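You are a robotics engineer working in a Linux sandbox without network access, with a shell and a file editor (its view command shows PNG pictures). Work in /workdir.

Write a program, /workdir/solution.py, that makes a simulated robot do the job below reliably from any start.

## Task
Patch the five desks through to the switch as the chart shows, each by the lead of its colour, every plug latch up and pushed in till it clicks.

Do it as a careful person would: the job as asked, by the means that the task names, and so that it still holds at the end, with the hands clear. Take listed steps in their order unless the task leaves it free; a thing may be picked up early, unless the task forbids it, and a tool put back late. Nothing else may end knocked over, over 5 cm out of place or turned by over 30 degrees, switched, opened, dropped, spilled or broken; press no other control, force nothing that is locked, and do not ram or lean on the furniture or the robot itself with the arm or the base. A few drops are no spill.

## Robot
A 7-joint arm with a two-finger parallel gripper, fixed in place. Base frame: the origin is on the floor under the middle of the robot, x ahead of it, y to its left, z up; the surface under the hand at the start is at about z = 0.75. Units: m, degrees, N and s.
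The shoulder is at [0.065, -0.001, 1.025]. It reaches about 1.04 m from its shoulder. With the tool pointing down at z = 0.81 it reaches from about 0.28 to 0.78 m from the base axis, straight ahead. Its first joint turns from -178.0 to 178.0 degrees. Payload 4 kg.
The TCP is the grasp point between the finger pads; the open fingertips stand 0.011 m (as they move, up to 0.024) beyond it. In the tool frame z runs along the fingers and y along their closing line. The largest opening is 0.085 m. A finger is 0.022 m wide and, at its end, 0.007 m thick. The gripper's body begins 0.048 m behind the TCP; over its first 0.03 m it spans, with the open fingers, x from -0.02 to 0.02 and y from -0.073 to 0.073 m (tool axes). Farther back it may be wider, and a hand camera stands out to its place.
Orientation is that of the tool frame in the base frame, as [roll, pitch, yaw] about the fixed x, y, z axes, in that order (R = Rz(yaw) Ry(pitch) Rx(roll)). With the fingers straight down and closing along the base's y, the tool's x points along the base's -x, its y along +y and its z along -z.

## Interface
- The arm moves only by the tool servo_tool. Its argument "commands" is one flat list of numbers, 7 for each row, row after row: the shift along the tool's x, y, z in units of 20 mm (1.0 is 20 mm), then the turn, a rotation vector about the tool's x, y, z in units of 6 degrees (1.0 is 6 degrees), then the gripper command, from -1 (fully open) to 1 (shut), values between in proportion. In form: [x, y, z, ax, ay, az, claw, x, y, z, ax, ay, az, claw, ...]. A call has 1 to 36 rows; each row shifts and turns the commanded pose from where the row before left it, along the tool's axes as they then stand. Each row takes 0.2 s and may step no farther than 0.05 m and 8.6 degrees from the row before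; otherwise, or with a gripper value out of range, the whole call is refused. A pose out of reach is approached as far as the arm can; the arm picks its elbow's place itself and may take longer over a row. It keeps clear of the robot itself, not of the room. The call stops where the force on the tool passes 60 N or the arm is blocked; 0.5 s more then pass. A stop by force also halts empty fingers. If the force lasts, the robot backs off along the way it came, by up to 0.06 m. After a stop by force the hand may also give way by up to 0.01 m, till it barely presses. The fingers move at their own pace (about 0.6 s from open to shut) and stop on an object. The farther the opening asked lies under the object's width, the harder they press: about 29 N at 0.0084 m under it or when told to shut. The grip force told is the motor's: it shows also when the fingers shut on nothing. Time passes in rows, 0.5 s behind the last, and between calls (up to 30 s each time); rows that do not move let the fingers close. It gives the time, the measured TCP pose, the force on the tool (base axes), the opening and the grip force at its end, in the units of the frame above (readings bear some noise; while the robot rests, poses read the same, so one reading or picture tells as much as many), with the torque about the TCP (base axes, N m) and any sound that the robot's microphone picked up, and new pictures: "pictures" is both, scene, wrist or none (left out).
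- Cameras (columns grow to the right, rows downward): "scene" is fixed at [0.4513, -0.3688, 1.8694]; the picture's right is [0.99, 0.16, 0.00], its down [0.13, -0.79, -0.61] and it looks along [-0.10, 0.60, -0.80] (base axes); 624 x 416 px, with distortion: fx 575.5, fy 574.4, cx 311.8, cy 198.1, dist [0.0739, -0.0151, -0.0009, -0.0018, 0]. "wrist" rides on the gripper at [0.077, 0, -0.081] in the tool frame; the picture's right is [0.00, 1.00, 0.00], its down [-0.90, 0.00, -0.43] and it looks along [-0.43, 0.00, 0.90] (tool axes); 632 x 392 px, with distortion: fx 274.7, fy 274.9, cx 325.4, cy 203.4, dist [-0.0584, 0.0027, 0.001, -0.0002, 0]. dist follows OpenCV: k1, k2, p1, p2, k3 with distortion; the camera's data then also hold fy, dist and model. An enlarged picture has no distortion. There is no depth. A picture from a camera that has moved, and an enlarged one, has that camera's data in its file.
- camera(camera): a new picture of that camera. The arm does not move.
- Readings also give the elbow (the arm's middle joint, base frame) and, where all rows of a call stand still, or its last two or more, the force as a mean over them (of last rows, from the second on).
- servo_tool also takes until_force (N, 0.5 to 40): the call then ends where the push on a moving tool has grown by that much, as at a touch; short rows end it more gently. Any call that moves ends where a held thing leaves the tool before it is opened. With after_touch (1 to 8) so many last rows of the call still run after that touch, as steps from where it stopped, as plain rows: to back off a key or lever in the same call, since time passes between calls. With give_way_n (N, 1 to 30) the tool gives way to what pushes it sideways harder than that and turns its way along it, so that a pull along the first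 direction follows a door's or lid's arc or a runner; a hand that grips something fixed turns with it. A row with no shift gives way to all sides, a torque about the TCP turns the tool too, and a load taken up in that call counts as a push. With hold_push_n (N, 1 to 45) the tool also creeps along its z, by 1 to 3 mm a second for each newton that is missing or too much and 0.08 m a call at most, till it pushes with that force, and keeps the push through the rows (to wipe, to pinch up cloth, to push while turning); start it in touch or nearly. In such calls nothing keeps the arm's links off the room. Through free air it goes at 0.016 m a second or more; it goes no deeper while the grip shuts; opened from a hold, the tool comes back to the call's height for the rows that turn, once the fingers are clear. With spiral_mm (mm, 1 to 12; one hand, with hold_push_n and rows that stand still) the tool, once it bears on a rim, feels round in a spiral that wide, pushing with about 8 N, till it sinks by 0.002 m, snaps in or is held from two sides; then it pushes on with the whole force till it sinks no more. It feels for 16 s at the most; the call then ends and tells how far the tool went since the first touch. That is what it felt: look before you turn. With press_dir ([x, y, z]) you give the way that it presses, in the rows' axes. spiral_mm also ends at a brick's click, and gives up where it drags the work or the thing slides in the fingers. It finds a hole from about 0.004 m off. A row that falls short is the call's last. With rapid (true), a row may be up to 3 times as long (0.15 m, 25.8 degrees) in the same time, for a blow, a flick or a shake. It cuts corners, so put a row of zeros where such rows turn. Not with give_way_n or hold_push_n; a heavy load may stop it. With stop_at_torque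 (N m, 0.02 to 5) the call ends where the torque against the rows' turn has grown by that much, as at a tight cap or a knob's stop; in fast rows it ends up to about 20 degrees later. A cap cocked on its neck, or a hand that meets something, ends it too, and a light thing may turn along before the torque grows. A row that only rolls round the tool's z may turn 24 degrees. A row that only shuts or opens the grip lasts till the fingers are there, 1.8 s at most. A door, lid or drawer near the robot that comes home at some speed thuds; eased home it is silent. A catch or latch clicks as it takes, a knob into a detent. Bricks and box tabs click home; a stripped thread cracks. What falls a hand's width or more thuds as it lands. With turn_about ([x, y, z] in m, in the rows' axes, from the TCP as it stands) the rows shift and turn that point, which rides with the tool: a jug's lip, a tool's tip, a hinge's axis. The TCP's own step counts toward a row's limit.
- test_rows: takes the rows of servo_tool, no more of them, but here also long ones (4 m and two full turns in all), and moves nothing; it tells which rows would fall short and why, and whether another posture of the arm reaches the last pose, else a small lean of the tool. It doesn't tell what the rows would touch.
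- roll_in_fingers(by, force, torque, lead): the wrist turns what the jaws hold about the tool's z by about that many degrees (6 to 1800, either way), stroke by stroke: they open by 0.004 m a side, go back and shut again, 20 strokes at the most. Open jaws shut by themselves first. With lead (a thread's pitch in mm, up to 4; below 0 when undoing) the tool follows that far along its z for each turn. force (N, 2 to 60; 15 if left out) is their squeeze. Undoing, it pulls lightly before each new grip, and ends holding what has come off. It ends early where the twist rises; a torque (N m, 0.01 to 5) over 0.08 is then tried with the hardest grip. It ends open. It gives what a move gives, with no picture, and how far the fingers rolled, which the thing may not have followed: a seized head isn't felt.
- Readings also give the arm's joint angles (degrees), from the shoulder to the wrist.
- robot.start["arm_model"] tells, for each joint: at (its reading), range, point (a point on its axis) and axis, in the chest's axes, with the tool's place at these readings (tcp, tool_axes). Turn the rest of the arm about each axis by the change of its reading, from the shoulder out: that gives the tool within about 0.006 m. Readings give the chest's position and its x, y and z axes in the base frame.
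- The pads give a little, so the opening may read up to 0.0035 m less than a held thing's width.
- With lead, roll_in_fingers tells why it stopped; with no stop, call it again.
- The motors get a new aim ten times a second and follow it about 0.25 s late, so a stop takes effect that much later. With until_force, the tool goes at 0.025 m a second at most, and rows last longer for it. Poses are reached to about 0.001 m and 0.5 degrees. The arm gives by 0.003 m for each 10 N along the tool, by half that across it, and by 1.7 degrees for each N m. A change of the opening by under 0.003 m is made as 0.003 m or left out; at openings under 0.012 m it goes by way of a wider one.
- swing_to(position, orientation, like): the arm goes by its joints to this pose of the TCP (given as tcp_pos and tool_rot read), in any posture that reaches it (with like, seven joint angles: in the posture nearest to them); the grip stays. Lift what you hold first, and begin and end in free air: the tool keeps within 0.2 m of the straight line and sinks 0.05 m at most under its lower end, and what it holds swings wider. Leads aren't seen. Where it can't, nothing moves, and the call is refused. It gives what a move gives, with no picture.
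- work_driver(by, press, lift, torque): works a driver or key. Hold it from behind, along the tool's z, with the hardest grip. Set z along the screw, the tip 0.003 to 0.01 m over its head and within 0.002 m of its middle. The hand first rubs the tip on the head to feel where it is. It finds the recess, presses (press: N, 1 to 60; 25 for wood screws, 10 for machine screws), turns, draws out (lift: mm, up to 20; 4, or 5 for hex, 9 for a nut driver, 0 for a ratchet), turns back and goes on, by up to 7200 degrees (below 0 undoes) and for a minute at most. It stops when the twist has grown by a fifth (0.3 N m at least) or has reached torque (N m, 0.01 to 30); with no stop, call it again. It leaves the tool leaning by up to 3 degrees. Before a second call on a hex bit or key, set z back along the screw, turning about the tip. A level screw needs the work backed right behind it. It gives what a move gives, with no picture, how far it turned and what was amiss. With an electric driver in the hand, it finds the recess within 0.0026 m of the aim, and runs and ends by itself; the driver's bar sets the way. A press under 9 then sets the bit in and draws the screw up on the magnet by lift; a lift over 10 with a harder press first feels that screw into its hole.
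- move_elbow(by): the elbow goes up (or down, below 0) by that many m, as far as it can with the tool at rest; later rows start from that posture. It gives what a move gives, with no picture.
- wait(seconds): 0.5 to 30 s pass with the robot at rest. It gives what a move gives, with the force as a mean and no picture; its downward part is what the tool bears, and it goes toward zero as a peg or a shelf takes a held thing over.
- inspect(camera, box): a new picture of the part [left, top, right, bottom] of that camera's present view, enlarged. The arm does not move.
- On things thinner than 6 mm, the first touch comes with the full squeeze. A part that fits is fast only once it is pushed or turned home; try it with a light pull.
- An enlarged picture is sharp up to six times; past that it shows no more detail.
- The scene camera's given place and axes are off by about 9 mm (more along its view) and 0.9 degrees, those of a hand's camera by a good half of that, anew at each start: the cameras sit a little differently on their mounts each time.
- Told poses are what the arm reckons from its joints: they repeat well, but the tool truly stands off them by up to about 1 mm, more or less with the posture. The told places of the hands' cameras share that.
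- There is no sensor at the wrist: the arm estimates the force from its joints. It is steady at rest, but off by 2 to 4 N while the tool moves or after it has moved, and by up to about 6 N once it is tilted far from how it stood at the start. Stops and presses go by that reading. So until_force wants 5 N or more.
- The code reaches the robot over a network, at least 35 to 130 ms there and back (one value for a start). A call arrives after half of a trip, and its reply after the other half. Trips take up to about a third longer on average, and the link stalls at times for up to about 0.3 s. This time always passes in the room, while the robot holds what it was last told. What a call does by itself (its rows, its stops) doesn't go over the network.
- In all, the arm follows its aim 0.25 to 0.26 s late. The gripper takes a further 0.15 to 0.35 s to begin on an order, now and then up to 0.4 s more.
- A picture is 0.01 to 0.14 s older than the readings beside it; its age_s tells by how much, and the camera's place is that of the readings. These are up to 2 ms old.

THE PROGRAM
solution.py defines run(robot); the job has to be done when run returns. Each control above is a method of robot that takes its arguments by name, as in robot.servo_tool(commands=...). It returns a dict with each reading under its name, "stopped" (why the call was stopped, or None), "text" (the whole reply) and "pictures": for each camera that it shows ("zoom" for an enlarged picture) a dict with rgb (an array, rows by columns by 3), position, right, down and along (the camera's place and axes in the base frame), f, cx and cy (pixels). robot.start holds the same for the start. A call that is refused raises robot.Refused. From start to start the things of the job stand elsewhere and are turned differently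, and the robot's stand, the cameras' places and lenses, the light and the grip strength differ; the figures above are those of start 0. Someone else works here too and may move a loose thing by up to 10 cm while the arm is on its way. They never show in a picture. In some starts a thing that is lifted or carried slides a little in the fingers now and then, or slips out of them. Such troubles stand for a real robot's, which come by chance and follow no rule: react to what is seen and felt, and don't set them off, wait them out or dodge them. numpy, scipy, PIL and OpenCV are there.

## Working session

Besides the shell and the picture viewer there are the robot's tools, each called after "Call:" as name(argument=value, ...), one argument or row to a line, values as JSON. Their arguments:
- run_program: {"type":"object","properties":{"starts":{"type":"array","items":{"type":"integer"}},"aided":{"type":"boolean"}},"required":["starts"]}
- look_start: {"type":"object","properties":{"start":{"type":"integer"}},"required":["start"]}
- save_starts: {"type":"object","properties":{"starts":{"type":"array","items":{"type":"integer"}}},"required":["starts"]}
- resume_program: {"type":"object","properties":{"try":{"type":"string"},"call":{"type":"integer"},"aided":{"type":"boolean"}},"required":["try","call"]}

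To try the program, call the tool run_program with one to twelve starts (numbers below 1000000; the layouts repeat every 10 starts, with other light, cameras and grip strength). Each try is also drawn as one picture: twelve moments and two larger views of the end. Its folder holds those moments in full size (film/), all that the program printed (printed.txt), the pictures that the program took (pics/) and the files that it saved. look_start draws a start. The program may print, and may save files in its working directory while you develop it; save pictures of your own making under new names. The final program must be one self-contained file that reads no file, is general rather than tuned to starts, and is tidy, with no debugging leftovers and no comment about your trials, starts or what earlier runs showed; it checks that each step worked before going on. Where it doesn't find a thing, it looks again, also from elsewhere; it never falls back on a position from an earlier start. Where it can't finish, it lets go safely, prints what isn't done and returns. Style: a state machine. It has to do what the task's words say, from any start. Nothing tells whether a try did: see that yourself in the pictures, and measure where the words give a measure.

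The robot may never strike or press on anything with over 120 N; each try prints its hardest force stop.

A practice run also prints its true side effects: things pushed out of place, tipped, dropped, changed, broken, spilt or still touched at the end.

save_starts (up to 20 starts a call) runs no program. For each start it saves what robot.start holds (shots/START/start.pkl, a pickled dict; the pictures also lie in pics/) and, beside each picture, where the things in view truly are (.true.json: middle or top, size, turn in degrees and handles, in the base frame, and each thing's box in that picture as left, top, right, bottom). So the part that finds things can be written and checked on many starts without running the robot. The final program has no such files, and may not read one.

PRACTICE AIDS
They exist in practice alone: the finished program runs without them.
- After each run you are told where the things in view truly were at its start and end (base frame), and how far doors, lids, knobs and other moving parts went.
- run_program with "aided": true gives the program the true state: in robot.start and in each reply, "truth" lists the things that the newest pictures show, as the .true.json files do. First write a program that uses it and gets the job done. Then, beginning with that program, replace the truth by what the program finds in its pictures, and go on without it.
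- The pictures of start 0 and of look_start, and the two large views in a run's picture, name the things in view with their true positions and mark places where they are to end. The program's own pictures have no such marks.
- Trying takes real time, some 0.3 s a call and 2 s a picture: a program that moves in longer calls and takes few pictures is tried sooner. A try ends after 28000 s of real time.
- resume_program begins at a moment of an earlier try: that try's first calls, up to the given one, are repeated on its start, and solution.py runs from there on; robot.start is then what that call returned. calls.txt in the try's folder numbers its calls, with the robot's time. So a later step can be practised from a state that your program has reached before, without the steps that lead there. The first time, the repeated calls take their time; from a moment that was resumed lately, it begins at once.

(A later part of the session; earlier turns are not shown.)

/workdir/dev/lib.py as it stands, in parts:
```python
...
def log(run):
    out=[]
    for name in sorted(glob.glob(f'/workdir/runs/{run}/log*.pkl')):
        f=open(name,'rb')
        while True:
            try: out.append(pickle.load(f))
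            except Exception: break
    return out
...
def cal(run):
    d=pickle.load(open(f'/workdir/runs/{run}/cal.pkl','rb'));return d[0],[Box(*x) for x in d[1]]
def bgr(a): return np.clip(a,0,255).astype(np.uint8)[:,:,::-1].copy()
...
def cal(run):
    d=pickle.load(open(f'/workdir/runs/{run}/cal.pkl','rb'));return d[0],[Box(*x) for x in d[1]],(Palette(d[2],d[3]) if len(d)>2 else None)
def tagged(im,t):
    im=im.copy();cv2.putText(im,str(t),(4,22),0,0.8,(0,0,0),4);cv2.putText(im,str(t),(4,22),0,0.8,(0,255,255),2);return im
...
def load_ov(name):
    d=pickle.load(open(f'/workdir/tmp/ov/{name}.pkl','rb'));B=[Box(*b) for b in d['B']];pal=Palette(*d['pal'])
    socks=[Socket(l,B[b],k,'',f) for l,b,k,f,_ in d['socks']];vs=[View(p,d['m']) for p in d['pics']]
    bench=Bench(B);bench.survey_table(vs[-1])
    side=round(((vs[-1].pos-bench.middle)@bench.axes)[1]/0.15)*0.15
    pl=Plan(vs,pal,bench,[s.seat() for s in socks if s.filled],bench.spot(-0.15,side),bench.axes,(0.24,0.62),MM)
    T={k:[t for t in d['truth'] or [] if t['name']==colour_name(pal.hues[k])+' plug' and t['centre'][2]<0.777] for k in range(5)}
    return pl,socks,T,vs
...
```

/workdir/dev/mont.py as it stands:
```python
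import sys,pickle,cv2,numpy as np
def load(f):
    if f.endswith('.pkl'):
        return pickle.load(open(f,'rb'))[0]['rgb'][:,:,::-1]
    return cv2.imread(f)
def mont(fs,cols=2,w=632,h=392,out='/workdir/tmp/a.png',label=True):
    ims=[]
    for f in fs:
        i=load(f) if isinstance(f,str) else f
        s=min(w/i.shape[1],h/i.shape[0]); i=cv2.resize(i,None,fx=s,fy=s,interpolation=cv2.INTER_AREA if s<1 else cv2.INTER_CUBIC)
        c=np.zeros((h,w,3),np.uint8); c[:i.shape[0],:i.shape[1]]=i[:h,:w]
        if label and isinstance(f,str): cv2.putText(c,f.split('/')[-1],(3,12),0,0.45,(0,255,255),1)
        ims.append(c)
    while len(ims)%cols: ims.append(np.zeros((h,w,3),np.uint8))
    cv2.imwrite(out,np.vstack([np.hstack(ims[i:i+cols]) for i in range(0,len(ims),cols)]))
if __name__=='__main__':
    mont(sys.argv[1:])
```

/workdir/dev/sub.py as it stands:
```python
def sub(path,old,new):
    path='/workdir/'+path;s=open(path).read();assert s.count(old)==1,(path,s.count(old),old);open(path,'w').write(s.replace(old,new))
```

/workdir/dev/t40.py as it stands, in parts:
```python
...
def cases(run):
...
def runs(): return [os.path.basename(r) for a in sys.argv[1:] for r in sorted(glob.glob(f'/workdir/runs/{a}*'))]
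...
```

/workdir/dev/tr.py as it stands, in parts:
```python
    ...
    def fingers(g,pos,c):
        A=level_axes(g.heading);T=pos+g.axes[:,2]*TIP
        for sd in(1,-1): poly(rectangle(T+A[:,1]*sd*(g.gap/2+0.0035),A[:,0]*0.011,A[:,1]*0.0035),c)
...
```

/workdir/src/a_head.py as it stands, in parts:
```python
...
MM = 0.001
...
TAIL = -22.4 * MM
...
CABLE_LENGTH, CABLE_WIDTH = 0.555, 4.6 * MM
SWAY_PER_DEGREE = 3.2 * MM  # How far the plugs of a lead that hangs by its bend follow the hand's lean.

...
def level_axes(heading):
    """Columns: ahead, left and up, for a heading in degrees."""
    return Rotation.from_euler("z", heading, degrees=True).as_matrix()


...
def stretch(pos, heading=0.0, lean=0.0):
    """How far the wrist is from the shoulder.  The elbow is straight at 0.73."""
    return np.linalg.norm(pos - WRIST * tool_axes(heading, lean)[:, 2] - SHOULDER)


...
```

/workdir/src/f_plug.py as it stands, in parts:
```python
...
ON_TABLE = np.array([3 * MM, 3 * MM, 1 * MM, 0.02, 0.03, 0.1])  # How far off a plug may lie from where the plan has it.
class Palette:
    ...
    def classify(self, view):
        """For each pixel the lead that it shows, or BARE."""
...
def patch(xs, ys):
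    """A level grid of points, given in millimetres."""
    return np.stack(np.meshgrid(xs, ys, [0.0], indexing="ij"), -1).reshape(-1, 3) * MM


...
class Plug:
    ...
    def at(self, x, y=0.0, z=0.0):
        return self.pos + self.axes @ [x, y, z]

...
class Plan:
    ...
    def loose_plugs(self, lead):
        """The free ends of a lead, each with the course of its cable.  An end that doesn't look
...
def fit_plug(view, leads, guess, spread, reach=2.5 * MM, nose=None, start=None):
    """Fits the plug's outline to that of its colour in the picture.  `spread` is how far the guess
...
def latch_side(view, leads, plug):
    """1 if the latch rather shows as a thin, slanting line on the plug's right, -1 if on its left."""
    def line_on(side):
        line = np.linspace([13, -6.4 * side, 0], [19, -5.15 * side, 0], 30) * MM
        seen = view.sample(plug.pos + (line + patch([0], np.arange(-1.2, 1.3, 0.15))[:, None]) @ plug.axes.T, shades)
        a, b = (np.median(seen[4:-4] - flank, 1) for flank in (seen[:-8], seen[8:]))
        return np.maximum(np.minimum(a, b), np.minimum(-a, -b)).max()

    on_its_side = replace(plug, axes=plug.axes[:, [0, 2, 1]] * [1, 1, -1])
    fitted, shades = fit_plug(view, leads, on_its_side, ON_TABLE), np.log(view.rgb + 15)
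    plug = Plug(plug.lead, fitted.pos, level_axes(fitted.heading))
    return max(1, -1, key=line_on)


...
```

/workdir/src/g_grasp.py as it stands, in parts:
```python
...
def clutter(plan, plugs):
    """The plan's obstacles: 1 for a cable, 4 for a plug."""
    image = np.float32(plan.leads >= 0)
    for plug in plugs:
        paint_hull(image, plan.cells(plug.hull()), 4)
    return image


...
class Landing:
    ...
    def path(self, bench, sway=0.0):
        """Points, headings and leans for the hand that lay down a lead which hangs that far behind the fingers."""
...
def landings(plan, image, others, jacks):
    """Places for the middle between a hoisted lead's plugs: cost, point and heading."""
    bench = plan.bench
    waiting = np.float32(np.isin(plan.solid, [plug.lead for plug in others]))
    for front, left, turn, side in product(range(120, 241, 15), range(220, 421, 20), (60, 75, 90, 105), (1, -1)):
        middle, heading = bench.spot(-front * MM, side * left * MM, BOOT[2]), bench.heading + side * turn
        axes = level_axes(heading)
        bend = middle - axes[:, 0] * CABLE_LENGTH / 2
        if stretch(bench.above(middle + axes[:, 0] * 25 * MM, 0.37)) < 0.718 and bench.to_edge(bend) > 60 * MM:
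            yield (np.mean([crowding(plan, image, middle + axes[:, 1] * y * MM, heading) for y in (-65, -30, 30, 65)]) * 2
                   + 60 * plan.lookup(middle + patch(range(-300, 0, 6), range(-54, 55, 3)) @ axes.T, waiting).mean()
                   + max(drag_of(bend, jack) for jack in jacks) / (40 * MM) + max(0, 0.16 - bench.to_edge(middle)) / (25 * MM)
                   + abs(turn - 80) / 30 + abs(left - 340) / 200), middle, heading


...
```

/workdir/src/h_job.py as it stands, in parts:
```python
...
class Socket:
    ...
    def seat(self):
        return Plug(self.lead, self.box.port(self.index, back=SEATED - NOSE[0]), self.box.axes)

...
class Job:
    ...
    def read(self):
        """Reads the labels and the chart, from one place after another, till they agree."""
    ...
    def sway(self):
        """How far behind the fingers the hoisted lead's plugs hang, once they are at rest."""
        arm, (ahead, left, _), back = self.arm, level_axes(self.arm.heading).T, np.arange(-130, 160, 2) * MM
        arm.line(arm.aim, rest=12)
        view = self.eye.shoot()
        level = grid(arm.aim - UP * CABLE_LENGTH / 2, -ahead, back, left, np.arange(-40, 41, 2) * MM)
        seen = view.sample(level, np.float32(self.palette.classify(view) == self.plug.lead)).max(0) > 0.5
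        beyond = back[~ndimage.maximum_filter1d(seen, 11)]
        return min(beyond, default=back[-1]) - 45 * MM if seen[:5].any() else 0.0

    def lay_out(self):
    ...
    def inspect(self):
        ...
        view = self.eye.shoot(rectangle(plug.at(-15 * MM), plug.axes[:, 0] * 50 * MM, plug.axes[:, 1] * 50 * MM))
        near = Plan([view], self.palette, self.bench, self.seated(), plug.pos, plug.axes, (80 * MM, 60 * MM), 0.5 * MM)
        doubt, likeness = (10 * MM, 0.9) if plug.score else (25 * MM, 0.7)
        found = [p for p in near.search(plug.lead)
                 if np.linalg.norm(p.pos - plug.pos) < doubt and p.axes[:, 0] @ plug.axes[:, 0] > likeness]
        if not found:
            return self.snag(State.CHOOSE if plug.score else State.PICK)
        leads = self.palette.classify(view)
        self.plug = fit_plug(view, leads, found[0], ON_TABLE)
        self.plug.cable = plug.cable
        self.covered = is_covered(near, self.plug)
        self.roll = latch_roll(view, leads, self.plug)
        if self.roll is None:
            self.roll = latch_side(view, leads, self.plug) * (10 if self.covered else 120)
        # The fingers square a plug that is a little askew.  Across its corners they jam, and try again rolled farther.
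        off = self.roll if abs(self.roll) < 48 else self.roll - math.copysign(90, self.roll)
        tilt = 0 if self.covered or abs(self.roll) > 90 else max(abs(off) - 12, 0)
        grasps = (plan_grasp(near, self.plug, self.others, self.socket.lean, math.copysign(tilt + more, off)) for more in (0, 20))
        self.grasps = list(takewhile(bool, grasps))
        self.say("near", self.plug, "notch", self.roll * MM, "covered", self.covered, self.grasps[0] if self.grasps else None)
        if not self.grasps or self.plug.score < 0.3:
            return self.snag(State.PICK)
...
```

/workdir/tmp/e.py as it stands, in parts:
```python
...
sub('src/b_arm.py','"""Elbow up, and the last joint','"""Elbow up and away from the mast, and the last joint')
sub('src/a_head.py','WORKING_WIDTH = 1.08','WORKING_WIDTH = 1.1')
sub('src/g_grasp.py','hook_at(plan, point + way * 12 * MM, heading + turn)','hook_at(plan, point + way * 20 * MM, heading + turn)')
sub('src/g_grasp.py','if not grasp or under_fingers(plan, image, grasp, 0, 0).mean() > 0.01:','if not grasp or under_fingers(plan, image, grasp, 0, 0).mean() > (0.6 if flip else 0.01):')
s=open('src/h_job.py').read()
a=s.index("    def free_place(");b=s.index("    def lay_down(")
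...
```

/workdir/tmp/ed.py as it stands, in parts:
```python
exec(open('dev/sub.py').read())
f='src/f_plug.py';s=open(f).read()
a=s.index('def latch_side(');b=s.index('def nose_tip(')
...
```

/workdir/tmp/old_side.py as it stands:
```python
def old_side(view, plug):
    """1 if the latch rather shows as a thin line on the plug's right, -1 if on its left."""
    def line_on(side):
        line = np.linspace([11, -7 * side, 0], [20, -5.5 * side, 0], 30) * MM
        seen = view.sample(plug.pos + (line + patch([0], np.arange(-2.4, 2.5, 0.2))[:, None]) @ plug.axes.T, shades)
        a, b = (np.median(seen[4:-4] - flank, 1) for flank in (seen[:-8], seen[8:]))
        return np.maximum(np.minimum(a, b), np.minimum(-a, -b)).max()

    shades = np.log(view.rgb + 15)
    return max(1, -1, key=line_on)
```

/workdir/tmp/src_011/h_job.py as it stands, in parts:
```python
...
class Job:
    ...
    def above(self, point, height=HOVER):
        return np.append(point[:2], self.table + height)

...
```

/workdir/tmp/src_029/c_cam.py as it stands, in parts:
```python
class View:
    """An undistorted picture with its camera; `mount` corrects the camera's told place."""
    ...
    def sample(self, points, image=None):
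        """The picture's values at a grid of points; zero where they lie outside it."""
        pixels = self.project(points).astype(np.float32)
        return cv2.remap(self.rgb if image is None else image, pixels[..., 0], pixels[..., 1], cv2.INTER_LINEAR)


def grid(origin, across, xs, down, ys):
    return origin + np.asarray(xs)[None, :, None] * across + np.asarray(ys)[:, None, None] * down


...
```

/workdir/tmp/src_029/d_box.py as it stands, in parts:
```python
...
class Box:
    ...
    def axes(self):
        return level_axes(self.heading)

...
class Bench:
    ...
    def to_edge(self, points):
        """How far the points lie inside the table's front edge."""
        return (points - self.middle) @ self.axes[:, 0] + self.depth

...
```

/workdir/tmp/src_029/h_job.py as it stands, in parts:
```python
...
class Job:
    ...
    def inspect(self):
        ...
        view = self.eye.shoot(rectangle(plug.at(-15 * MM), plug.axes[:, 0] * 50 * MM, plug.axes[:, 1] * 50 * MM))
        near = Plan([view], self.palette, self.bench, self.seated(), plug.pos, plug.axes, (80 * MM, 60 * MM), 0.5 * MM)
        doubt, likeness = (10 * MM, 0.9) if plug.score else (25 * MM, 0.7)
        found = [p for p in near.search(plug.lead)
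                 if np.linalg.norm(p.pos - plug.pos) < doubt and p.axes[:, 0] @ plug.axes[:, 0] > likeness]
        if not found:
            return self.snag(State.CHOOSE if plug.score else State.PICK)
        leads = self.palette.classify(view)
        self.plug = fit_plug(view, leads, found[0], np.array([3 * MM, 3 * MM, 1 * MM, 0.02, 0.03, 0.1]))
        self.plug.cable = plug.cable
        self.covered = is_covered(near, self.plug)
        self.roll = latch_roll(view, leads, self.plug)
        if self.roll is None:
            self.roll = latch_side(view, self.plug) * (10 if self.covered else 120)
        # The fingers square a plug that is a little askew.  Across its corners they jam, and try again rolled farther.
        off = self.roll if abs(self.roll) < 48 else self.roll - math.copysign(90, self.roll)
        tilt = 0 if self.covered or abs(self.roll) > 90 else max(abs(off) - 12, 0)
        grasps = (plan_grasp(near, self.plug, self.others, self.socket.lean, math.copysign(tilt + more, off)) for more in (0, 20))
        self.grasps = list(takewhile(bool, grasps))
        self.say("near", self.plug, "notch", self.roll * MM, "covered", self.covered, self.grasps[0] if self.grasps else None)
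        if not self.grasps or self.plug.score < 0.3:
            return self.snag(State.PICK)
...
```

```bash
cd /workdir && cat > /tmp/e1.py <<'EOF'
exec(open('dev/sub.py').read())
sub('src/h_job.py','found[0], np.array([3 * MM, 3 * MM, 1 * MM, 0.02, 0.03, 0.1]))','found[0], ON_TABLE)')
sub('src/h_job.py','latch_side(view, self.plug)','latch_side(view, leads, self.plug)')
EOF
python3 /tmp/e1.py; cat dev/t41.py; cat dev/t40.py; cat build.sh
```

```text
src=open('/workdir/dev/t40.py').read();exec(src[:src.index("if __name__")]);exec(open('/workdir/tmp/old_side.py').read())
ims=[]
for run in runs():
    m,B,pal=cal(run)
    for d in cases(run):
        if 'pic' in d and (11.5<d['gap']<12.5 or abs(d['roll'])==120 and 0.4<d['score']<0.48 and d['dz']<1.5 and run[:3]=='032'):
            v=View(d['pic'],m);leads=pal.classify(v);g=Plug(d['lead'],d['pos'],level_axes(d['yaw']));A=g.axes
            im=bgr(v.sample(grid(g.pos,-A[:,1],np.arange(-12,12,0.15)*MM,-A[:,0],np.arange(-30,-3,0.15)*MM))*1.3)
            ims.append(tagged(im,f"{'LR'[old_side(v,g)>0]}  {'LR'[latch_side(v,leads,g)>0]} {d['roll']:.0f}"))
mont(ims,10,160,180)
# close looks: cache and free fits
exec(open('/workdir/dev/lib.py').read())
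import os,re
from multiprocessing import Pool
cv2.setNumThreads(1)
def cases(run):
    f=f'/workdir/tmp/in_{run}.pkl'
    if os.path.exists(f): return pickle.load(open(f,'rb'))
    t=open(f'/workdir/runs/{run}/notes.txt').read();out=[];P=None
    for mm in re.finditer(r'\[(\d+)\] near P(\d)\(([-\d.]+),([-\d.]+),([-\d.]+) y([-\d.]+) .* s([\d.]+)\) notch (\S+) covered (\w+).*\n *truth-est \[ *(\S+) +(\S+) +(\S+) *\] yaw (\S+) tilt (\d+).*\n(?:.*touched.*\n.*shut (\S+))?',t):
        d=dict(run=run,n=int(mm[1]),lead=int(mm[2]),pos=np.array([float(mm[i]) for i in(3,4,5)]),yaw=float(mm[6]),score=float(mm[7]),roll=float(mm[8])*1e3,cov=mm[9]=='True',dz=float(mm[12]),dyaw=float(mm[13]),pitch=90-int(mm[14]),gap=float(mm[15] or 0)*1e3)
        if d['score']<0.72 or abs(d['pitch'])>6 or abs(d['roll'])>40:
            P=P or pics(run);d['pic']=[p for p in P if p['n']==d['n']][0]['pic']
        out.append(d)
    pickle.dump(out,open(f,'wb'));return out
def one(run):
    m,B,pal=cal(run);rows=[]
    for d in cases(run):
        if 'pic' in d and not 11.5<d['gap']<12.5 and (d['score']<0.66 or abs(d['pitch'])>10):
            v=View(d['pic'],m);leads=pal.classify(v);g=Plug(d['lead'],d['pos'],level_axes(d['yaw']))
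            q=max((fit_plug(v,leads,Plug(g.lead,g.pos+unit(v.pos-g.pos)*z*MM,g.axes@Rotation.from_euler('y',p,degrees=True).as_matrix()),np.array([3*MM,3*MM,6*MM,0.3,0.2,0.15])) for p,z in((-18,5),(0,0),(18,9))),key=lambda q:q.score)
            rows.append((d['pitch'],f"{run[-3:]}:{d['n']} p{d['pitch']} z{d['dz']:.0f} s{d['score']:.2f} r{d['roll']:.0f}{' cov'*d['cov']}|p{np.degrees(np.arcsin(-q.axes[2,0])):.0f} z{(q.pos-g.pos)[2]/MM:.0f} s{q.score:.2f}"))
    return rows
def runs(): return [os.path.basename(r) for a in sys.argv[1:] for r in sorted(glob.glob(f'/workdir/runs/{a}*'))]
if __name__=='__main__':
    rows=sorted(sum(Pool(2).map(one,runs()),[]));print(';  '.join(r[1] for r in rows))
#!/bin/bash
# usage: build.sh [extra dev files]
cd /workdir
python3 - "$@" <<'P'
import sys,glob
parts=[open(f).read().strip('\n') for f in sorted(glob.glob('src/*.py'))+sys.argv[1:]]
open('solution.py','w').write('\n\n\n'.join(parts)+'\n')
compile(open('solution.py').read(),'solution.py','exec')
P
```

```bash
cd /workdir && rm -f tmp/a.png; time python3 dev/t41.py 025 027 028 029 032 2>&1 | tail -5; ls -la tmp/a.png
```

```text
-rw-r--r-- 1 agent agent 795030 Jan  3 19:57 tmp/a.png
real	0m2.743s
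user	0m2.668s
sys	0m0.247s
```

View /workdir/tmp/a.png

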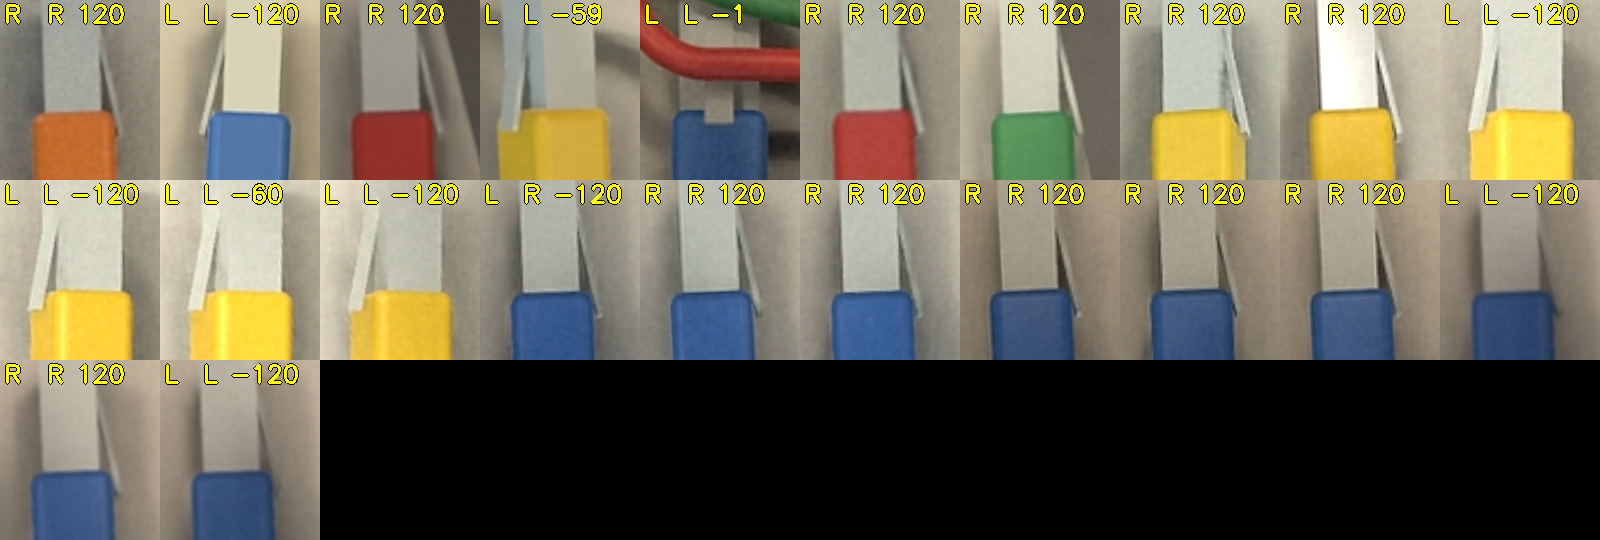

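```bash
cd /workdir && cat > dev/t42.py <<'EOF'
src=open('/workdir/dev/t40.py').read();exec(src[:src.index("if __name__")])
ims=[]
def scores(view,leads,plug):
    on_its_side = replace(plug, axes=plug.axes[:, [0, 2, 1]] * [1, 1, -1])
    fitted, shades = fit_plug(view, leads, on_its_side, ON_TABLE), np.log(view.rgb + 15)
    plug = Plug(plug.lead, fitted.pos, level_axes(fitted.heading))
    out=[];strips=[]
    for side in (-1,1):
        line = np.linspace([13, -6.4 * side, 0], [19, -5.15 * side, 0], 30) * MM
        seen = view.sample(plug.pos + (line + patch([0], np.arange(-1.2, 1.3, 0.15))[:, None]) @ plug.axes.T, shades)
        a, b = (np.median(seen[4:-4] - flank, 1) for flank in (seen[:-8], seen[8:]))
        r=np.maximum(np.minimum(a, b), np.minimum(-a, -b)).max(-1)
        out.append((round(float(r.max()),3),int(r.argmax())))
    return out,plug
for run in runs():
    m,B,pal=cal(run)
    for d in cases(run):
        if 'pic' in d and (11.5<d['gap']<12.5 or abs(d['roll'])==120 and 0.4<d['score']<0.48 and d['dz']<1.5 and run[:3]=='032'):
            v=View(d['pic'],m);leads=pal.classify(v);g=Plug(d['lead'],d['pos'],level_axes(d['yaw']))
            s,g=scores(v,leads,g);A=g.axes
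            print(run[-3:],d['n'],s)
            im=v.sample(grid(g.pos,-A[:,1],np.arange(-12,12,0.08)*MM,-A[:,0],np.arange(-30,-6,0.08)*MM))
            gr=im.mean(2);lo,hi=np.percentile(gr[:200],[1,99]);im=bgr(np.clip((im-lo)/(hi-lo)*200+30,0,255))
            for side in(-1,1):
                for x,y in((13,6.4),(19,5.15)): cv2.circle(im,(int((12+side*y)/0.08),int((30-x)/0.08)),1,(0,0,255))
            if run[:3]=='032': ims.append(tagged(im,f"{run[-3:]} {d['n']}"))
mont(ims,5,300,300)
EOF
python3 dev/t42.py 025 027 028 029 032
```

```text
129 457 [(0.034, 0), (0.215, 3)]
132 500 [(0.349, 3), (0.016, 4)]
145 175 [(0.014, 2), (0.243, 4)]
146 954 [(0.16, 6), (0.009, 7)]
172 278 [(0.019, 2), (-0.002, 8)]
181 171 [(0.01, 5), (0.244, 3)]
185 249 [(0.027, 0), (0.42, 5)]
192 532 [(0.021, 8), (0.085, 0)]
195 583 [(0.03, 0), (0.322, 5)]
195 641 [(0.233, 0), (0.046, 6)]
195 663 [(0.275, 0), (0.049, 5)]
195 687 [(0.196, 0), (0.03, 3)]
195 712 [(0.11, 1), (0.007, 2)]
212 145 [(0.023, 1), (0.077, 4)]
212 147 [(0.023, 0), (0.197, 4)]
212 149 [(0.036, 0), (0.121, 3)]
242 148 [(0.08, 0), (0.212, 4)]
242 150 [(0.072, 0), (0.139, 4)]
242 152 [(0.098, 0), (0.201, 4)]
252 158 [(0.04, 0), (0.021, 8)]
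252 160 [(0.02, 1), (0.13, 3)]
252 162 [(0.061, 1), (0.002, 3)]
```

View /workdir/tmp/a.png

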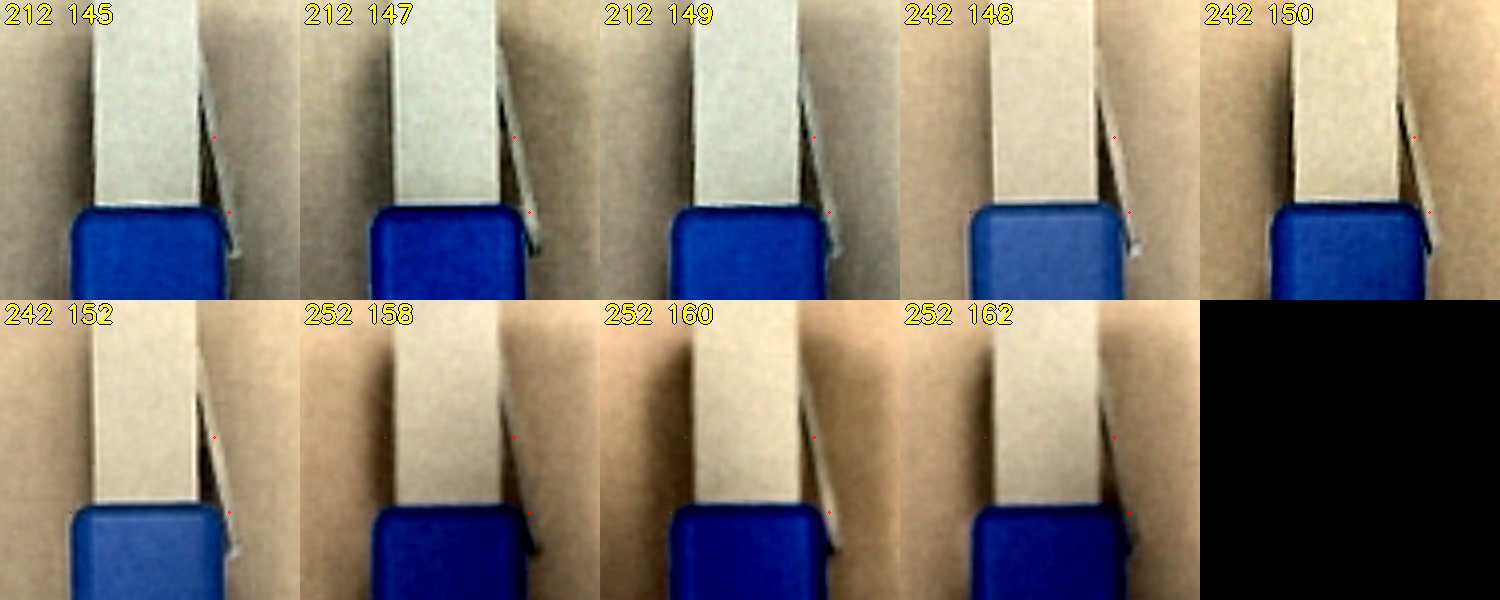

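```bash
cd /workdir && python3 - <<'EOF'
s=open('dev/t42.py').read()
s=s.replace("""        a, b = (np.median(seen[4:-4] - flank, 1) for flank in (seen[:-8], seen[8:]))
        r=np.maximum(np.minimum(a, b), np.minimum(-a, -b)).max(-1)
""","""        seen=seen.mean(2)
        r=np.median(2*seen[4:-4]-seen[:-8]-seen[8:],1)
""")
open('dev/t42.py','w').write(s)
EOF
python3 dev/t42.py 025 027 028 029 032 | tr '\n' ';'
```

```text
129 457 [(-0.004, 5), (0.58, 5)];132 500 [(0.732, 3), (-0.009, 0)];145 175 [(-0.001, 8), (0.528, 5)];146 954 [(0.075, 1), (0.006, 2)];172 278 [(0.107, 8), (0.077, 7)];181 171 [(0.003, 2), (0.563, 5)];185 249 [(0.008, 4), (0.843, 5)];192 532 [(0.222, 2), (0.536, 4)];195 583 [(0.016, 5), (0.976, 6)];195 641 [(0.395, 6), (0.044, 2)];195 663 [(0.404, 6), (0.013, 0)];195 687 [(0.388, 5), (-0.013, 0)];195 712 [(0.323, 6), (0.024, 2)];212 145 [(0.008, 8), (0.534, 5)];212 147 [(-0.0, 4), (0.505, 5)];212 149 [(0.0, 8), (0.45, 5)];242 148 [(0.038, 8), (0.864, 6)];242 150 [(0.017, 6), (0.562, 5)];242 152 [(0.05, 6), (0.789, 6)];252 158 [(-0.013, 8), (0.146, 4)];252 160 [(0.004, 7), (0.334, 4)];252 162 [(0.01, 8), (0.181, 5)];
```

```bash
cd /workdir && cat > /tmp/e2.py <<'EOF'
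exec(open('dev/sub.py').read())
sub('src/f_plug.py',"""        a, b = (np.median(seen[4:-4] - flank, 1) for flank in (seen[:-8], seen[8:]))
        return np.maximum(np.minimum(a, b), np.minimum(-a, -b)).max()
""","""        return np.median(2 * seen[4:-4] - seen[:-8] - seen[8:], 1).max()
""")
sub('src/f_plug.py',"np.log(view.rgb + 15)","np.log(view.rgb + 15).mean(2)")
sub('src/f_plug.py',"as a thin, slanting line","as a bright, slanting line")
sub('src/a_head.py',"SWAY_PER_DEGREE = 3.2 * MM","SWAY_PER_DEGREE = 2.1 * MM")
EOF
python3 /tmp/e2.py; cat dev/t35.py; python3 dev/t35.py 032; grep -h "sway" runs/032*/notes.txt | tr '\n' ';'
```

```text
# hoist landings: planned vs true
exec(open('/workdir/dev/lib.py').read())
import os,re
for run in [os.path.basename(r) for a in sys.argv[1:] for r in sorted(glob.glob(f'/workdir/runs/{a}*'))]:
    t=open(f'/workdir/runs/{run}/notes.txt').read();Lg=log(run);m,B,pal=cal(run);b=Bench(B);S=states(run)
    for mm in re.finditer(r'\[(\d+)\] hoist \d+ (\d+) [\d.]+ \[(-?\d+), (-?\d+)\] (-?\d+)\n.*HOIST (\w+).*\n(?:.*(?:STOP|SHORT).*\n)?.*touched (\S+) shut (\S+) (\S+)',t):
        n,lean,x,y,h=map(int,mm.groups()[:5]);col=mm[6]
        end=[s[0] for s in S if s[0]>n and s[1]=='CHOOSE'][0]
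        R=[r[4] for r in Lg if n<r[0]<=end and 'tcp_pos' in r[4]]
        head=f"{run[-3:]}:{n} l{lean} h{float(mm[7])*1e3:.0f} g{float(mm[8])*1e3:.1f} s{float(mm[9])*1e3:.0f}"
        if float(mm[8])<0.00184: print(head);continue
        T={}
        for r in [r for r in Lg if r[0]>end and r[4].get('truth')][:3]:
            for q in r[4]['truth']:
                if q['name']==col+' plug': T[tuple(np.round(q['centre'],2))]=q
        hd=wrap(bearing(rot(R[-1])[:,1])-90-b.heading)
        d=[((np.array(q['centre'])-b.middle)@b.axes)[:2]/MM-[x,y] for q in T.values()]
        print(head,f"({x},{y}) {h} hand{hd:.0f} end g{R[-2]['finger_gap']*1e3:.1f}:",' '.join(f"({e[0]:.0f},{e[1]:.0f} y{wrap(q['yaw']+90-b.heading-h):.0f})" for e,q in zip(d,T.values())))
185:136 l30 h-0 g3.6 s7 (-195,-320) -90 hand0 end g3.6: (-73,4 y-18) (-37,-19 y-16)
185:220 l15 h-0 g3.6 s8 (-150,260) 90 hand159 end g3.6: (24,2 y7) (-9,15 y4)
185:307 l0 h-0 g3.9 s-1 (-150,-300) -90 hand-142 end g3.9: (24,6 y4) (-71,-9 y-6)
201:91 l0 h1 g4.0 s-7 (-150,-260) -75 hand-146 end g4.0: (27,9 y-7) (-76,-23 y-8)
202:54 l0 h0 g4.0 s-2 (-195,400) 90 hand0 end g4.0: (-42,2 y-5) (53,1 y2)
202:144 l0 h0 g4.0 s-4 (-150,-320) -90 hand-158 end g4.0: (45,11 y-12) (-78,-10 y-15)
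205:135 l30 h-1 g3.9 s2 (-195,-320) -90 hand-0 end g3.6: (-81,6 y-18) (-44,-19 y-16)
205:223 l14 h-0 g3.6 s4 (-195,-320) -90 hand0 end g3.6: (-58,-0 y0) (-2,-15 y-1)
205:308 l0 h-0 g3.9 s-6 (-150,-300) -90 hand-142 end g3.9: (30,13 y4) (-69,-9 y-5)
207:143 l30 h-1 g3.7 s0 (-135,-220) -75 hand15 end g3.7: (-84,-12 y-13) (-39,-33 y-15)
207:228 l0 h-0 g4.1 s-6 (-120,-340) -105 hand-140 end g4.1: (30,13 y4) (-70,14 y-1)
208:109 l0 h-0 g3.2 s-1 (-135,-220) -75 hand15 end g3.2: (-20,-16 y-2) (84,34 y7)
208:232 l0 h-1 g4.1 s-6 (-135,240) 90 hand0 end g4.1: (-23,6 y11) (93,-16 y6)
209:134 l30 h-0 g3.9 s6 (-210,-280) -105 hand-15 end g3.9: (-67,22 y-20) (-38,-11 y-19)
209:220 l26 h-0 g3.5 s5 (-210,-280) -105 hand-15 end g3.5: (-73,19 y-3) (-40,-9 y-4)
209:306 l0 h-0 g3.9 s-3 (-150,-300) -90 hand-142 end g3.5: (22,16 y10) (-68,-9 y1)
212:49 l0 h-1 g4.1 s-5 (-195,400) 90 hand0 end g3.3: (-34,7 y-4) (52,0 y2)
212:168 l0 h-1 g4.1 s-4 (-150,-320) -90 hand-158 end g4.1: (33,4 y-9) (-66,-1 y-3)
222:54 l0 h-0 g4.0 s-5 (-195,400) 90 hand0 end g4.0: (-22,12 y-3) (83,-15 y2)
222:139 l0 h-0 g4.0 s-6 (-150,-320) -90 hand-158 end g4.0: (36,6 y-11) (-75,-7 y-9)
232:54 l0 h-0 g4.0 s-3 (-195,400) 90 hand-0 end g4.0: (-37,7 y-4) (75,-5 y1)
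232:141 l0 h-0 g4.0 s-5 (-150,-320) -90 hand-158 end g3.6: (49,13 y-12) (-59,-15 y-10)
242:54 l0 h-1 g3.8 s-6 (-195,400) 90 hand-0 end g3.8: (-27,7 y-4) (53,-1 y4)
242:169 l0 h-0 g3.8 s-7 (-150,-280) -75 hand-155 end g3.8: (31,8 y-6) (-81,-13 y-2)
252:65 l4 h-0 g4.0 s-8 (-195,400) 90 hand0 end g4.0: (-35,7 y-4) (59,-5 y5)
252:179 l0 h-0 g4.0 s-5 (-150,-280) -75 hand-155 end g3.6: (10,6 y-160) (-12,-2 y163)
252:211 l0 h-0 g4.0 s-1 (-150,-280) -75 hand15 end g3.6: (2,-2 y-168) (-21,17 y150)
    [151] sway 0.0430;    [235] sway 0.0290;    [322] sway 0.0210;    [106] sway 0.0070;    [70] sway 0.0190;    [159] sway 0.0310;    [151] sway 0.0510;    [239] sway 0.0330;    [323] sway 0.0130;    [158] sway 0.0550;    [243] sway 0.0090;    [124] sway 0.0050;    [247] sway 0.0050;    [149] sway 0.0410;    [235] sway 0.0470;    [321] sway 0.0070;    [65] sway 0.0090;    [183] sway 0.0090;    [70] sway 0.0050;    [154] sway 0.0170;    [70] sway 0.0130;    [156] sway 0.0270;    [70] sway 0.0030;    [184] sway 0.0110;    [81] sway 0.0130;    [194] sway -0.0210;    [226] sway -0.0170;
```

```bash
cd /workdir && cat > /tmp/e3.py <<'EOF'
exec(open('dev/sub.py').read())
sub('src/h_job.py','''        """How far behind the fingers the hoisted lead's plugs hang, once they are at rest."""''',
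'''        """How far behind the fingers the hoisted lead's plugs come down.  A bend that was taken with
        a leaning hand keeps that slant in the fingers."""''')
sub('src/h_job.py',"""        return min(beyond, default=back[-1]) - 45 * MM if seen[:5].any() else 0.0
""","""        hangs = min(beyond, default=back[-1]) - 60 * MM if seen[:5].any() else 0.0
        return 1.3 * hangs + 0.8 * SWAY_PER_DEGREE * self.hoisting[0].lean
""")
sub('src/g_grasp.py',"""        if stretch(bench.above(middle + axes[:, 0] * 25 * MM, 0.37)) < 0.718 and bench.to_edge(bend) > 60 * MM:
            yield (""","""        if stretch(bench.above(middle + axes[:, 0] * 25 * MM, 0.37)) < 0.718 and bench.to_edge(bend) > 60 * MM:
            apart = min((np.linalg.norm(middle + bench.axes[:, 0] * 60 * MM - plug.at(TAIL)) for plug in plan.seated), default=1)
            yield (""")
sub('src/g_grasp.py',"+ abs(turn - 80) / 30 + abs(left - 340) / 200), middle, heading","+ max(0, 0.15 - apart) / (30 * MM) + abs(turn - 80) / 30 + abs(left - 340) / 200), middle, heading")
EOF
python3 /tmp/e3.py; cat dev/t37.py | head -30; ls dev | tr '\n' ' '; grep -h " hoist " runs/032*/notes.txt | cut -c1-70 | tr '\n' ';'
```

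```text
# offline schedule at first overviews
exec(open('/workdir/dev/lib.py').read())
import os
from multiprocessing import Pool
cv2.setNumThreads(1)
def one(run):
    name=os.path.basename(sorted(glob.glob(f'/workdir/tmp/ov/{run}_*'))[0])[:-4];pl,socks,T,vs=load_ov(name);b=pl.bench
    L=lambda p:'%.0f,%.0f'%tuple(((p-b.middle)@b.axes)[:2]/MM)
    j=Job.__new__(Job);j.plan,j.bench,j.sockets,j.snags=pl,b,socks,[];j.tries,j.shunts,j.hoists,j.laid_out,j.over=Counter(),Counter(),Counter(),set(),defaultdict(set)
    loose={l:pl.loose_plugs(l) for l in range(5)};j.loose=sum(loose.values(),[])
    for l,ps in loose.items(): j.over[l]=set().union(*map(pl.on_top,ps))&pl.touching(l)&set(loose)
    out=[]
    for w in W:
        o=j.schedule(loose);out.append(run[-3:]+' '+' '.join('ybrgo'[l]+(f'({L(s[0].outline[:2].mean(0))})' if s[0].path else '') for l,s in o.items()))
    return out
W=sys.argv[2:]
if __name__=='__main__':
    for o in Pool(2).map(one,[os.path.basename(r) for r in sorted(glob.glob(f'/workdir/runs/{sys.argv[1]}*'))]): print('\n'.join(dict.fromkeys(o)))
al.py al2.py b.sh ba0.py ba1.py base.py brief.py c9.py c9b.py c9c.py calls.py col.py e1.py e2.py e3.py e4.py e5.py e6.py e7.py e8.py en.py ev.py fit1.py hook.py lay.py lib.py m1.py mk.py mkrep.py mont.py ov.py ov2.py q.py replay.py roll.py sub.py t1.py t10.py t11.py t12.py t13.py t14.py t15.py t16.py t17.py t18.py t19.py t2.py t20.py t21.py t22.py t23.py t24.py t25.py t26.py t27.py t28.py t29.py t3.py t30.py t31.py t32.py t33.py t34.py t35.py t36.py t37.py t38.py t39.py t4.py t40.py t41.py t42.py t5.py t6.py t7.py t8.py t9.py tr.py trace.py x1.py x2.py x3.py x4.py x5.py x6.py x7.py x8.py x9.py     [76] hoist 122 False;    [136] hoist 384 30 2.9000 [-195, -320] -90;    [220] hoist 90 15 3.0000 [-150, 260] 90;    [307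] hoist 127 0 0.5000 [-150, -300] -90;    [91] hoist 65 0 0.6000 [-150, -260] -75;    [54] hoist 192 0 4.3000 [-195, 400] 90;    [144] hoist 201 0 0.4000 [-150, -320] -90;    [78] hoist 119 False;    [135] hoist 83 30 2.3000 [-195, -320] -90;    [223] hoist 109 14 2.3000 [-195, -320] -90;    [308] hoist 120 0 0.5000 [-150, -300] -90;    [143] hoist 347 30 4.1000 [-135, -220] -75;    [228] hoist 181 0 1.6000 [-120, -340] -105;    [109] hoist 205 0 5.7000 [-135, -220] -75;    [232] hoist 164 0 2.7000 [-135, 240] 90;    [76] hoist 115 False;    [134] hoist 389 30 4.3000 [-210, -280] -105;    [220] hoist 101 26 4.3000 [-210, -280] -105;    [306] hoist 121 0 0.5000 [-150, -300] -90;    [49] hoist 176 0 4.7000 [-195, 400] 90;    [168] hoist 74 0 0.4000 [-150, -320] -90;    [54] hoist 183 0 4.6000 [-195, 400] 90;    [139] hoist 188 0 0.4000 [-150, -320] -90;    [54] hoist 189 0 4.5000 [-195, 400] 90;    [141] hoist 192 0 0.4000 [-150, -320] -90;    [54] hoist 182 0 4.7000 [-195, 400] 90;    [169] hoist 201 0 0.5000 [-150, -280] -75;    [37] hoist 107 False;    [65] hoist 195 4 4.4000 [-195, 400] 90;    [179] hoist 65 0 0.5000 [-150, -280] -75;    [211] hoist 0 0 0.5000 [-150, -280] -75;    [301] hoist 1 False;    [312] hoist 0 False;    [314] hoist 0 False;
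```

```bash
cd /workdir && cat dev/mk.py; grep -n "def load_ov" -A14 dev/lib.py; ls tmp/ov | cut -d_ -f1 | sort | uniq -c; ls runs | tail -13 | tr '\n' ' '; df -h /workdir | tail -1
```

```text
# caches the overviews of runs (views, seated, truth) in tmp/ov/
exec(open('/workdir/dev/lib.py').read())
import os
os.makedirs('/workdir/tmp/ov',exist_ok=True)
for run in sys.argv[1:]:
    P=pics(run);m,B,pal=cal(run);S=states(run)
    for i,p in enumerate(P):
        if p['tag']=='CHOOSE' and p['pic']['f']<300:
            st=[s for s in S if s[0]<p['n']][-1]
            j=i
            while P[j-1]['tag']=='CHOOSE' and P[j-1]['pic']['f']>=300 and P[j-1]['n']>st[0]: j-=1
            pickle.dump(dict(pics=[q['pic'] for q in P[j:i]+[q for q in P[i+1:i+3] if q['tag']=='CHOOSE' and q['n']<=min([s[0] for s in S if s[0]>=p['n']]+[9999])]+[p]],m=m,B=[(b.foot,b.heading) for b in B],pal=(pal.white,pal.hues),socks=st[3],truth=p['truth']),open(f'/workdir/tmp/ov/{run}_{min([s[0] for s in S if s[0]>=p["n"]]+[9999]):03d}.pkl','wb'))
47:def load_ov(name):
48-    d=pickle.load(open(f'/workdir/tmp/ov/{name}.pkl','rb'));B=[Box(*b) for b in d['B']];pal=Palette(*d['pal'])
49-    socks=[Socket(l,B[b],k,'',f) for l,b,k,f,_ in d['socks']];vs=[View(p,d['m']) for p in d['pics']]
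50-    bench=Bench(B);bench.survey_table(vs[-1])
51-    side=round(((vs[-1].pos-bench.middle)@bench.axes)[1]/0.15)*0.15
52-    pl=Plan(vs,pal,bench,[s.seat() for s in socks if s.filled],bench.spot(-0.15,side),bench.axes,(0.24,0.62),MM)
53-    T={k:[t for t in d['truth'] or [] if t['name']==colour_name(pal.hues[k])+' plug' and t['centre'][2]<0.777] for k in range(5)}
54-    return pl,socks,T,vs
55-def top(vs,B,half=0.45):
56-    mid=(B[0].foot+B[1].foot)/2;A=B[0].axes
57-    g=grid(mid+UP*0.007,-A[:,1],np.arange(-half,half,0.001),-A[:,0],np.arange(-0.04,0.36,0.001));im=np.zeros(g.shape,np.float32)
58-    for v in vs[::-1]:
59-        ok=v.shows(g);im[ok]=v.sample(g)[ok]
60-    return bgr(im*1.2),lambda p:np.stack([half*1e3-(np.asarray(p)-mid)@A[:,1]*1e3,40-(np.asarray(p)-mid)@A[:,0]*1e3],-1)
61-def mark(im,px,p,col=(255,0,255)):
     78 012
    109 013
    283 015
    212 017
    239 027
    266 028
    296 029
031_start185 032_start185 032_start201 032_start202 032_start205 032_start207 032_start208 032_start209 032_start212 032_start222 032_start232 032_start242 032_start252 /dev/vda        252G   20G   63G  24% /
```

```bash
cd /workdir && rm -f tmp/ov/01* && python3 dev/mk.py $(cd runs; ls -d 032*) && cat > dev/t43.py <<'EOF'
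# offline: landings chosen now, for each hoist of the runs
exec(open('/workdir/dev/lib.py').read())
import os,re
from multiprocessing import Pool
cv2.setNumThreads(1)
def one(run):
    t=open(f'/workdir/runs/{run}/notes.txt').read();out=[]
    ovs=sorted(int(f[:-4].split('_')[-1]) for f in glob.glob(f'/workdir/tmp/ov/{run}_*'))
    for mm in re.finditer(r'\[(\d+)\] hoist \d+ (\d+) ([\d.]+) \[(-?\d+), (-?\d+)\] (-?\d+)\n.*HOIST (\w+)',t):
        n=int(mm[1]);pl,socks,T,vs=load_ov(f'{run}_{max(k for k in ovs if k<=n):03d}');b=pl.bench
        lead='ybrgo'.index(mm[7][0]);left={s.lead for s in socks if not s.filled}
        others=[p for l in left-{lead} for p in pl.loose_plugs(l)]
        image=np.where(pl.leads==lead,0,clutter(pl,others))
        c,mid,h=min(landings(pl,image,others,[s.seat().pos for s in socks if s.lead==lead]),key=lambda l:l[0])
        x,y=((mid-b.middle)@b.axes)[:2]/MM
        if abs(x-int(mm[4]))+abs(y-int(mm[5]))>5 or c>5: out.append(f"{run[:3]}/{run[-3:]}:{n} {mm[7][0]} {float(mm[3]):.1f}({mm[4]},{mm[5]}) -> {c:.1f}({x:.0f},{y:.0f}) {h-b.heading:.0f}")
    return out
if __name__=='__main__':
    print('; '.join(sum(Pool(2).map(one,[os.path.basename(r) for a in sys.argv[1:] for r in sorted(glob.glob(f'/workdir/runs/{a}*'))]),[])))
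EOF
time python3 dev/t43.py 028 029 032
```

```text
028/160:119 g 1.5(-210,340) -> 3.1(-165,320) 90; 028/160:259 y 0.2(-180,340) -> 0.6(-150,300) 75; 028/160:289 y 0.2(-180,340) -> 0.6(-150,300) 75; 028/160:369 b 0.2(-180,340) -> 1.5(-150,-360) -90; 028/161:171 y 5.2(-225,-220) -> 7.3(-180,-300) -90; 028/161:390 o 0.2(-180,-340) -> 0.7(-165,-300) -75; 028/163:189 r 0.3(-180,340) -> 0.4(-150,300) 75; 028/163:272 y 0.2(-180,340) -> 0.5(-165,320) 75; 028/163:301 y 0.2(-180,340) -> 0.5(-165,320) 75; 028/163:387 b 0.2(-180,340) -> 1.4(-150,-380) -90; 028/164:326 b 0.4(-165,-340) -> 0.4(-150,-320) -90; 028/164:378 b 0.4(-165,-340) -> 0.4(-150,-320) -90; 028/164:463 o 0.2(-165,-340) -> 0.4(-150,-320) -90; 028/165:306 y 0.5(-165,-300) -> 0.7(-150,-320) -90; 028/166:78 g 5.2(-210,380) -> 5.8(-165,380) 90; 028/167:134 r 2.9(-135,-220) -> 4.5(-150,-220) -90; 028/167:215 b 0.9(-180,-220) -> 3.3(-180,-240) -75; 028/167:298 o 1.9(-195,220) -> 4.4(-150,-220) -90; 028/167:306 o 1.9(-195,220) -> 4.5(-165,-240) -75; 028/167:313 o 1.9(-195,220) -> 4.6(-165,-220) -90; 028/167:396 y 0.6(-165,-300) -> 2.3(-150,-380) -90; 028/168:431 o 0.8(-195,280) -> 1.8(-150,-280) -90; 028/169:149 r 1.1(-180,-220) -> 1.4(-150,-220) -75; 028/175:139 r 1.4(-210,-340) -> 2.9(-165,-320) -90; 028/175:223 g 1.4(-210,-340) -> 3.4(-195,-320) -90; 028/175:306 y 0.5(-150,-300) -> 0.7(-150,-320) -90; 028/175:450 o 0.5(-150,-300) -> 0.7(-150,-320) -90; 029/180:133 g 1.4(-210,340) -> 3.3(-180,320) 75; 029/180:274 y 0.2(-180,340) -> 0.5(-165,320) 75; 029/180:303 y 0.2(-180,340) -> 0.5(-165,320) 75; 029/180:384 b 0.2(-180,340) -> 1.5(-150,-360) -90; 029/181:365 o 0.7(-195,280) -> 3.6(-180,280) 90; 029/183:235 g 0.3(-180,340) -> 0.5(-165,320) 75; 029/183:318 y 0.2(-180,340) -> 0.5(-165,320) 75; 029/183:347 y 0.2(-180,340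) -> 0.5(-165,320) 75; 029/183:427 b 0.2(-180,340) -> 1.4(-150,-380) -90; 029/184:307 b 0.4(-165,-340) -> 0.4(-150,-320) -90; 029/184:335 b 0.4(-165,-340) -> 0.4(-150,-320) -90; 029/184:419 o 0.2(-180,-340) -> 0.4(-150,-320) -90; 029/184:447 o 0.2(-180,-340) -> 0.4(-150,-320) -90; 029/185:135 r 1.4(-210,-340) -> 3.2(-195,-320) -90; 029/185:220 g 1.4(-210,-340) -> 3.4(-165,-340) -90; 029/185:267 y 0.5(-150,-300) -> 0.7(-150,-320) -90; 029/185:295 y 0.5(-150,-300) -> 0.7(-150,-320) -90; 029/186:344 b 0.2(-165,340) -> 0.8(-165,380) 90; 029/187:339 b 0.4(-165,-340) -> 0.5(-150,-340) -90; 029/187:367 b 0.4(-165,-340) -> 0.5(-150,-340) -90; 029/188:210 y 0.8(-150,260) -> 1.9(-165,280) 90; 029/188:439 b 0.4(-150,-340) -> 1.4(-150,-380) -90; 029/188:467 b 0.4(-150,-340) -> 1.4(-150,-380) -90; 029/189:150 r 0.8(-165,-220) -> 1.0(-150,-220) -75; 029/189:233 g 0.9(-180,-220) -> 3.5(-195,-340) -105; 029/189:316 y 0.5(-165,-300) -> 0.7(-150,-320) -90; 029/189:344 y 0.5(-165,-300) -> 0.7(-150,-320) -90; 029/195:133 r 1.4(-210,-340) -> 3.0(-195,-320) -90; 029/195:220 g 1.4(-210,-340) -> 3.0(-195,-340) -90; 029/195:304 y 0.5(-150,-300) -> 0.7(-150,-320) -90; 029/195:332 y 0.5(-150,-300) -> 0.7(-150,-320) -90; 029/195:352 y 0.5(-150,-300) -> 0.7(-150,-320) -90; 029/195:372 y 0.5(-150,-300) -> 0.7(-150,-320) -90; 029/195:437 o 0.6(-180,280) -> 2.4(-180,300) 90; 032/185:220 g 3.0(-150,260) -> 3.0(-195,-320) -90; 032/185:307 y 0.5(-150,-300) -> 0.7(-150,-320) -90; 032/202:54 y 4.3(-195,400) -> 5.7(-150,-320) -90; 032/205:308 y 0.5(-150,-300) -> 0.7(-150,-320) -90; 032/207:143 r 4.1(-135,-220) -> 5.8(-150,-220) -75; 032/208:109 r 5.7(-135,-220) -> 5.7(-135,-220) -75; 032/208:232 y 2.7(-135,240) -> 2.8(-120,-340) -105; 032/209:306 y 0.5(-150,-300) -> 0.7(-150,-320) -90; 032/212:49 y 4.7(-195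,400) -> 6.4(-135,-280) -105; 032/222:54 y 4.6(-195,400) -> 5.4(-150,-300) -90; 032/232:54 y 4.5(-195,400) -> 5.5(-150,-320) -105; 032/242:54 y 4.7(-195,400) -> 5.7(-150,-300) -90; 032/252:65 y 4.4(-195,400) -> 6.7(-120,-280) -105
real	1m10.936s
user	2m15.344s
sys	0m2.882s
```

```bash
cd /workdir && cat > /tmp/e4.py <<'EOF'
exec(open('dev/sub.py').read())
sub('src/g_grasp.py',"max(0, 0.15 - apart) / (30 * MM)","max(0, 0.11 - apart) / (25 * MM)")
EOF
python3 /tmp/e4.py; time python3 dev/t43.py 032
```

```text
032/185:220 g 3.0(-150,260) -> 3.0(-195,-320) -90; 032/202:54 y 4.3(-195,400) -> 5.7(-150,-320) -90; 032/207:143 r 4.1(-135,-220) -> 4.5(-150,-220) -75; 032/208:109 r 5.7(-135,-220) -> 5.7(-135,-220) -75; 032/208:232 y 2.7(-135,240) -> 2.8(-120,-340) -105; 032/212:49 y 4.7(-195,400) -> 6.4(-135,-280) -105; 032/222:54 y 4.6(-195,400) -> 5.4(-150,-300) -90; 032/232:54 y 4.5(-195,400) -> 5.5(-150,-320) -105; 032/242:54 y 4.7(-195,400) -> 5.7(-150,-300) -90; 032/252:65 y 4.4(-195,400) -> 6.7(-120,-280) -105
real	0m20.:00s
user	0m36.354s
sys	0m0.768s
```

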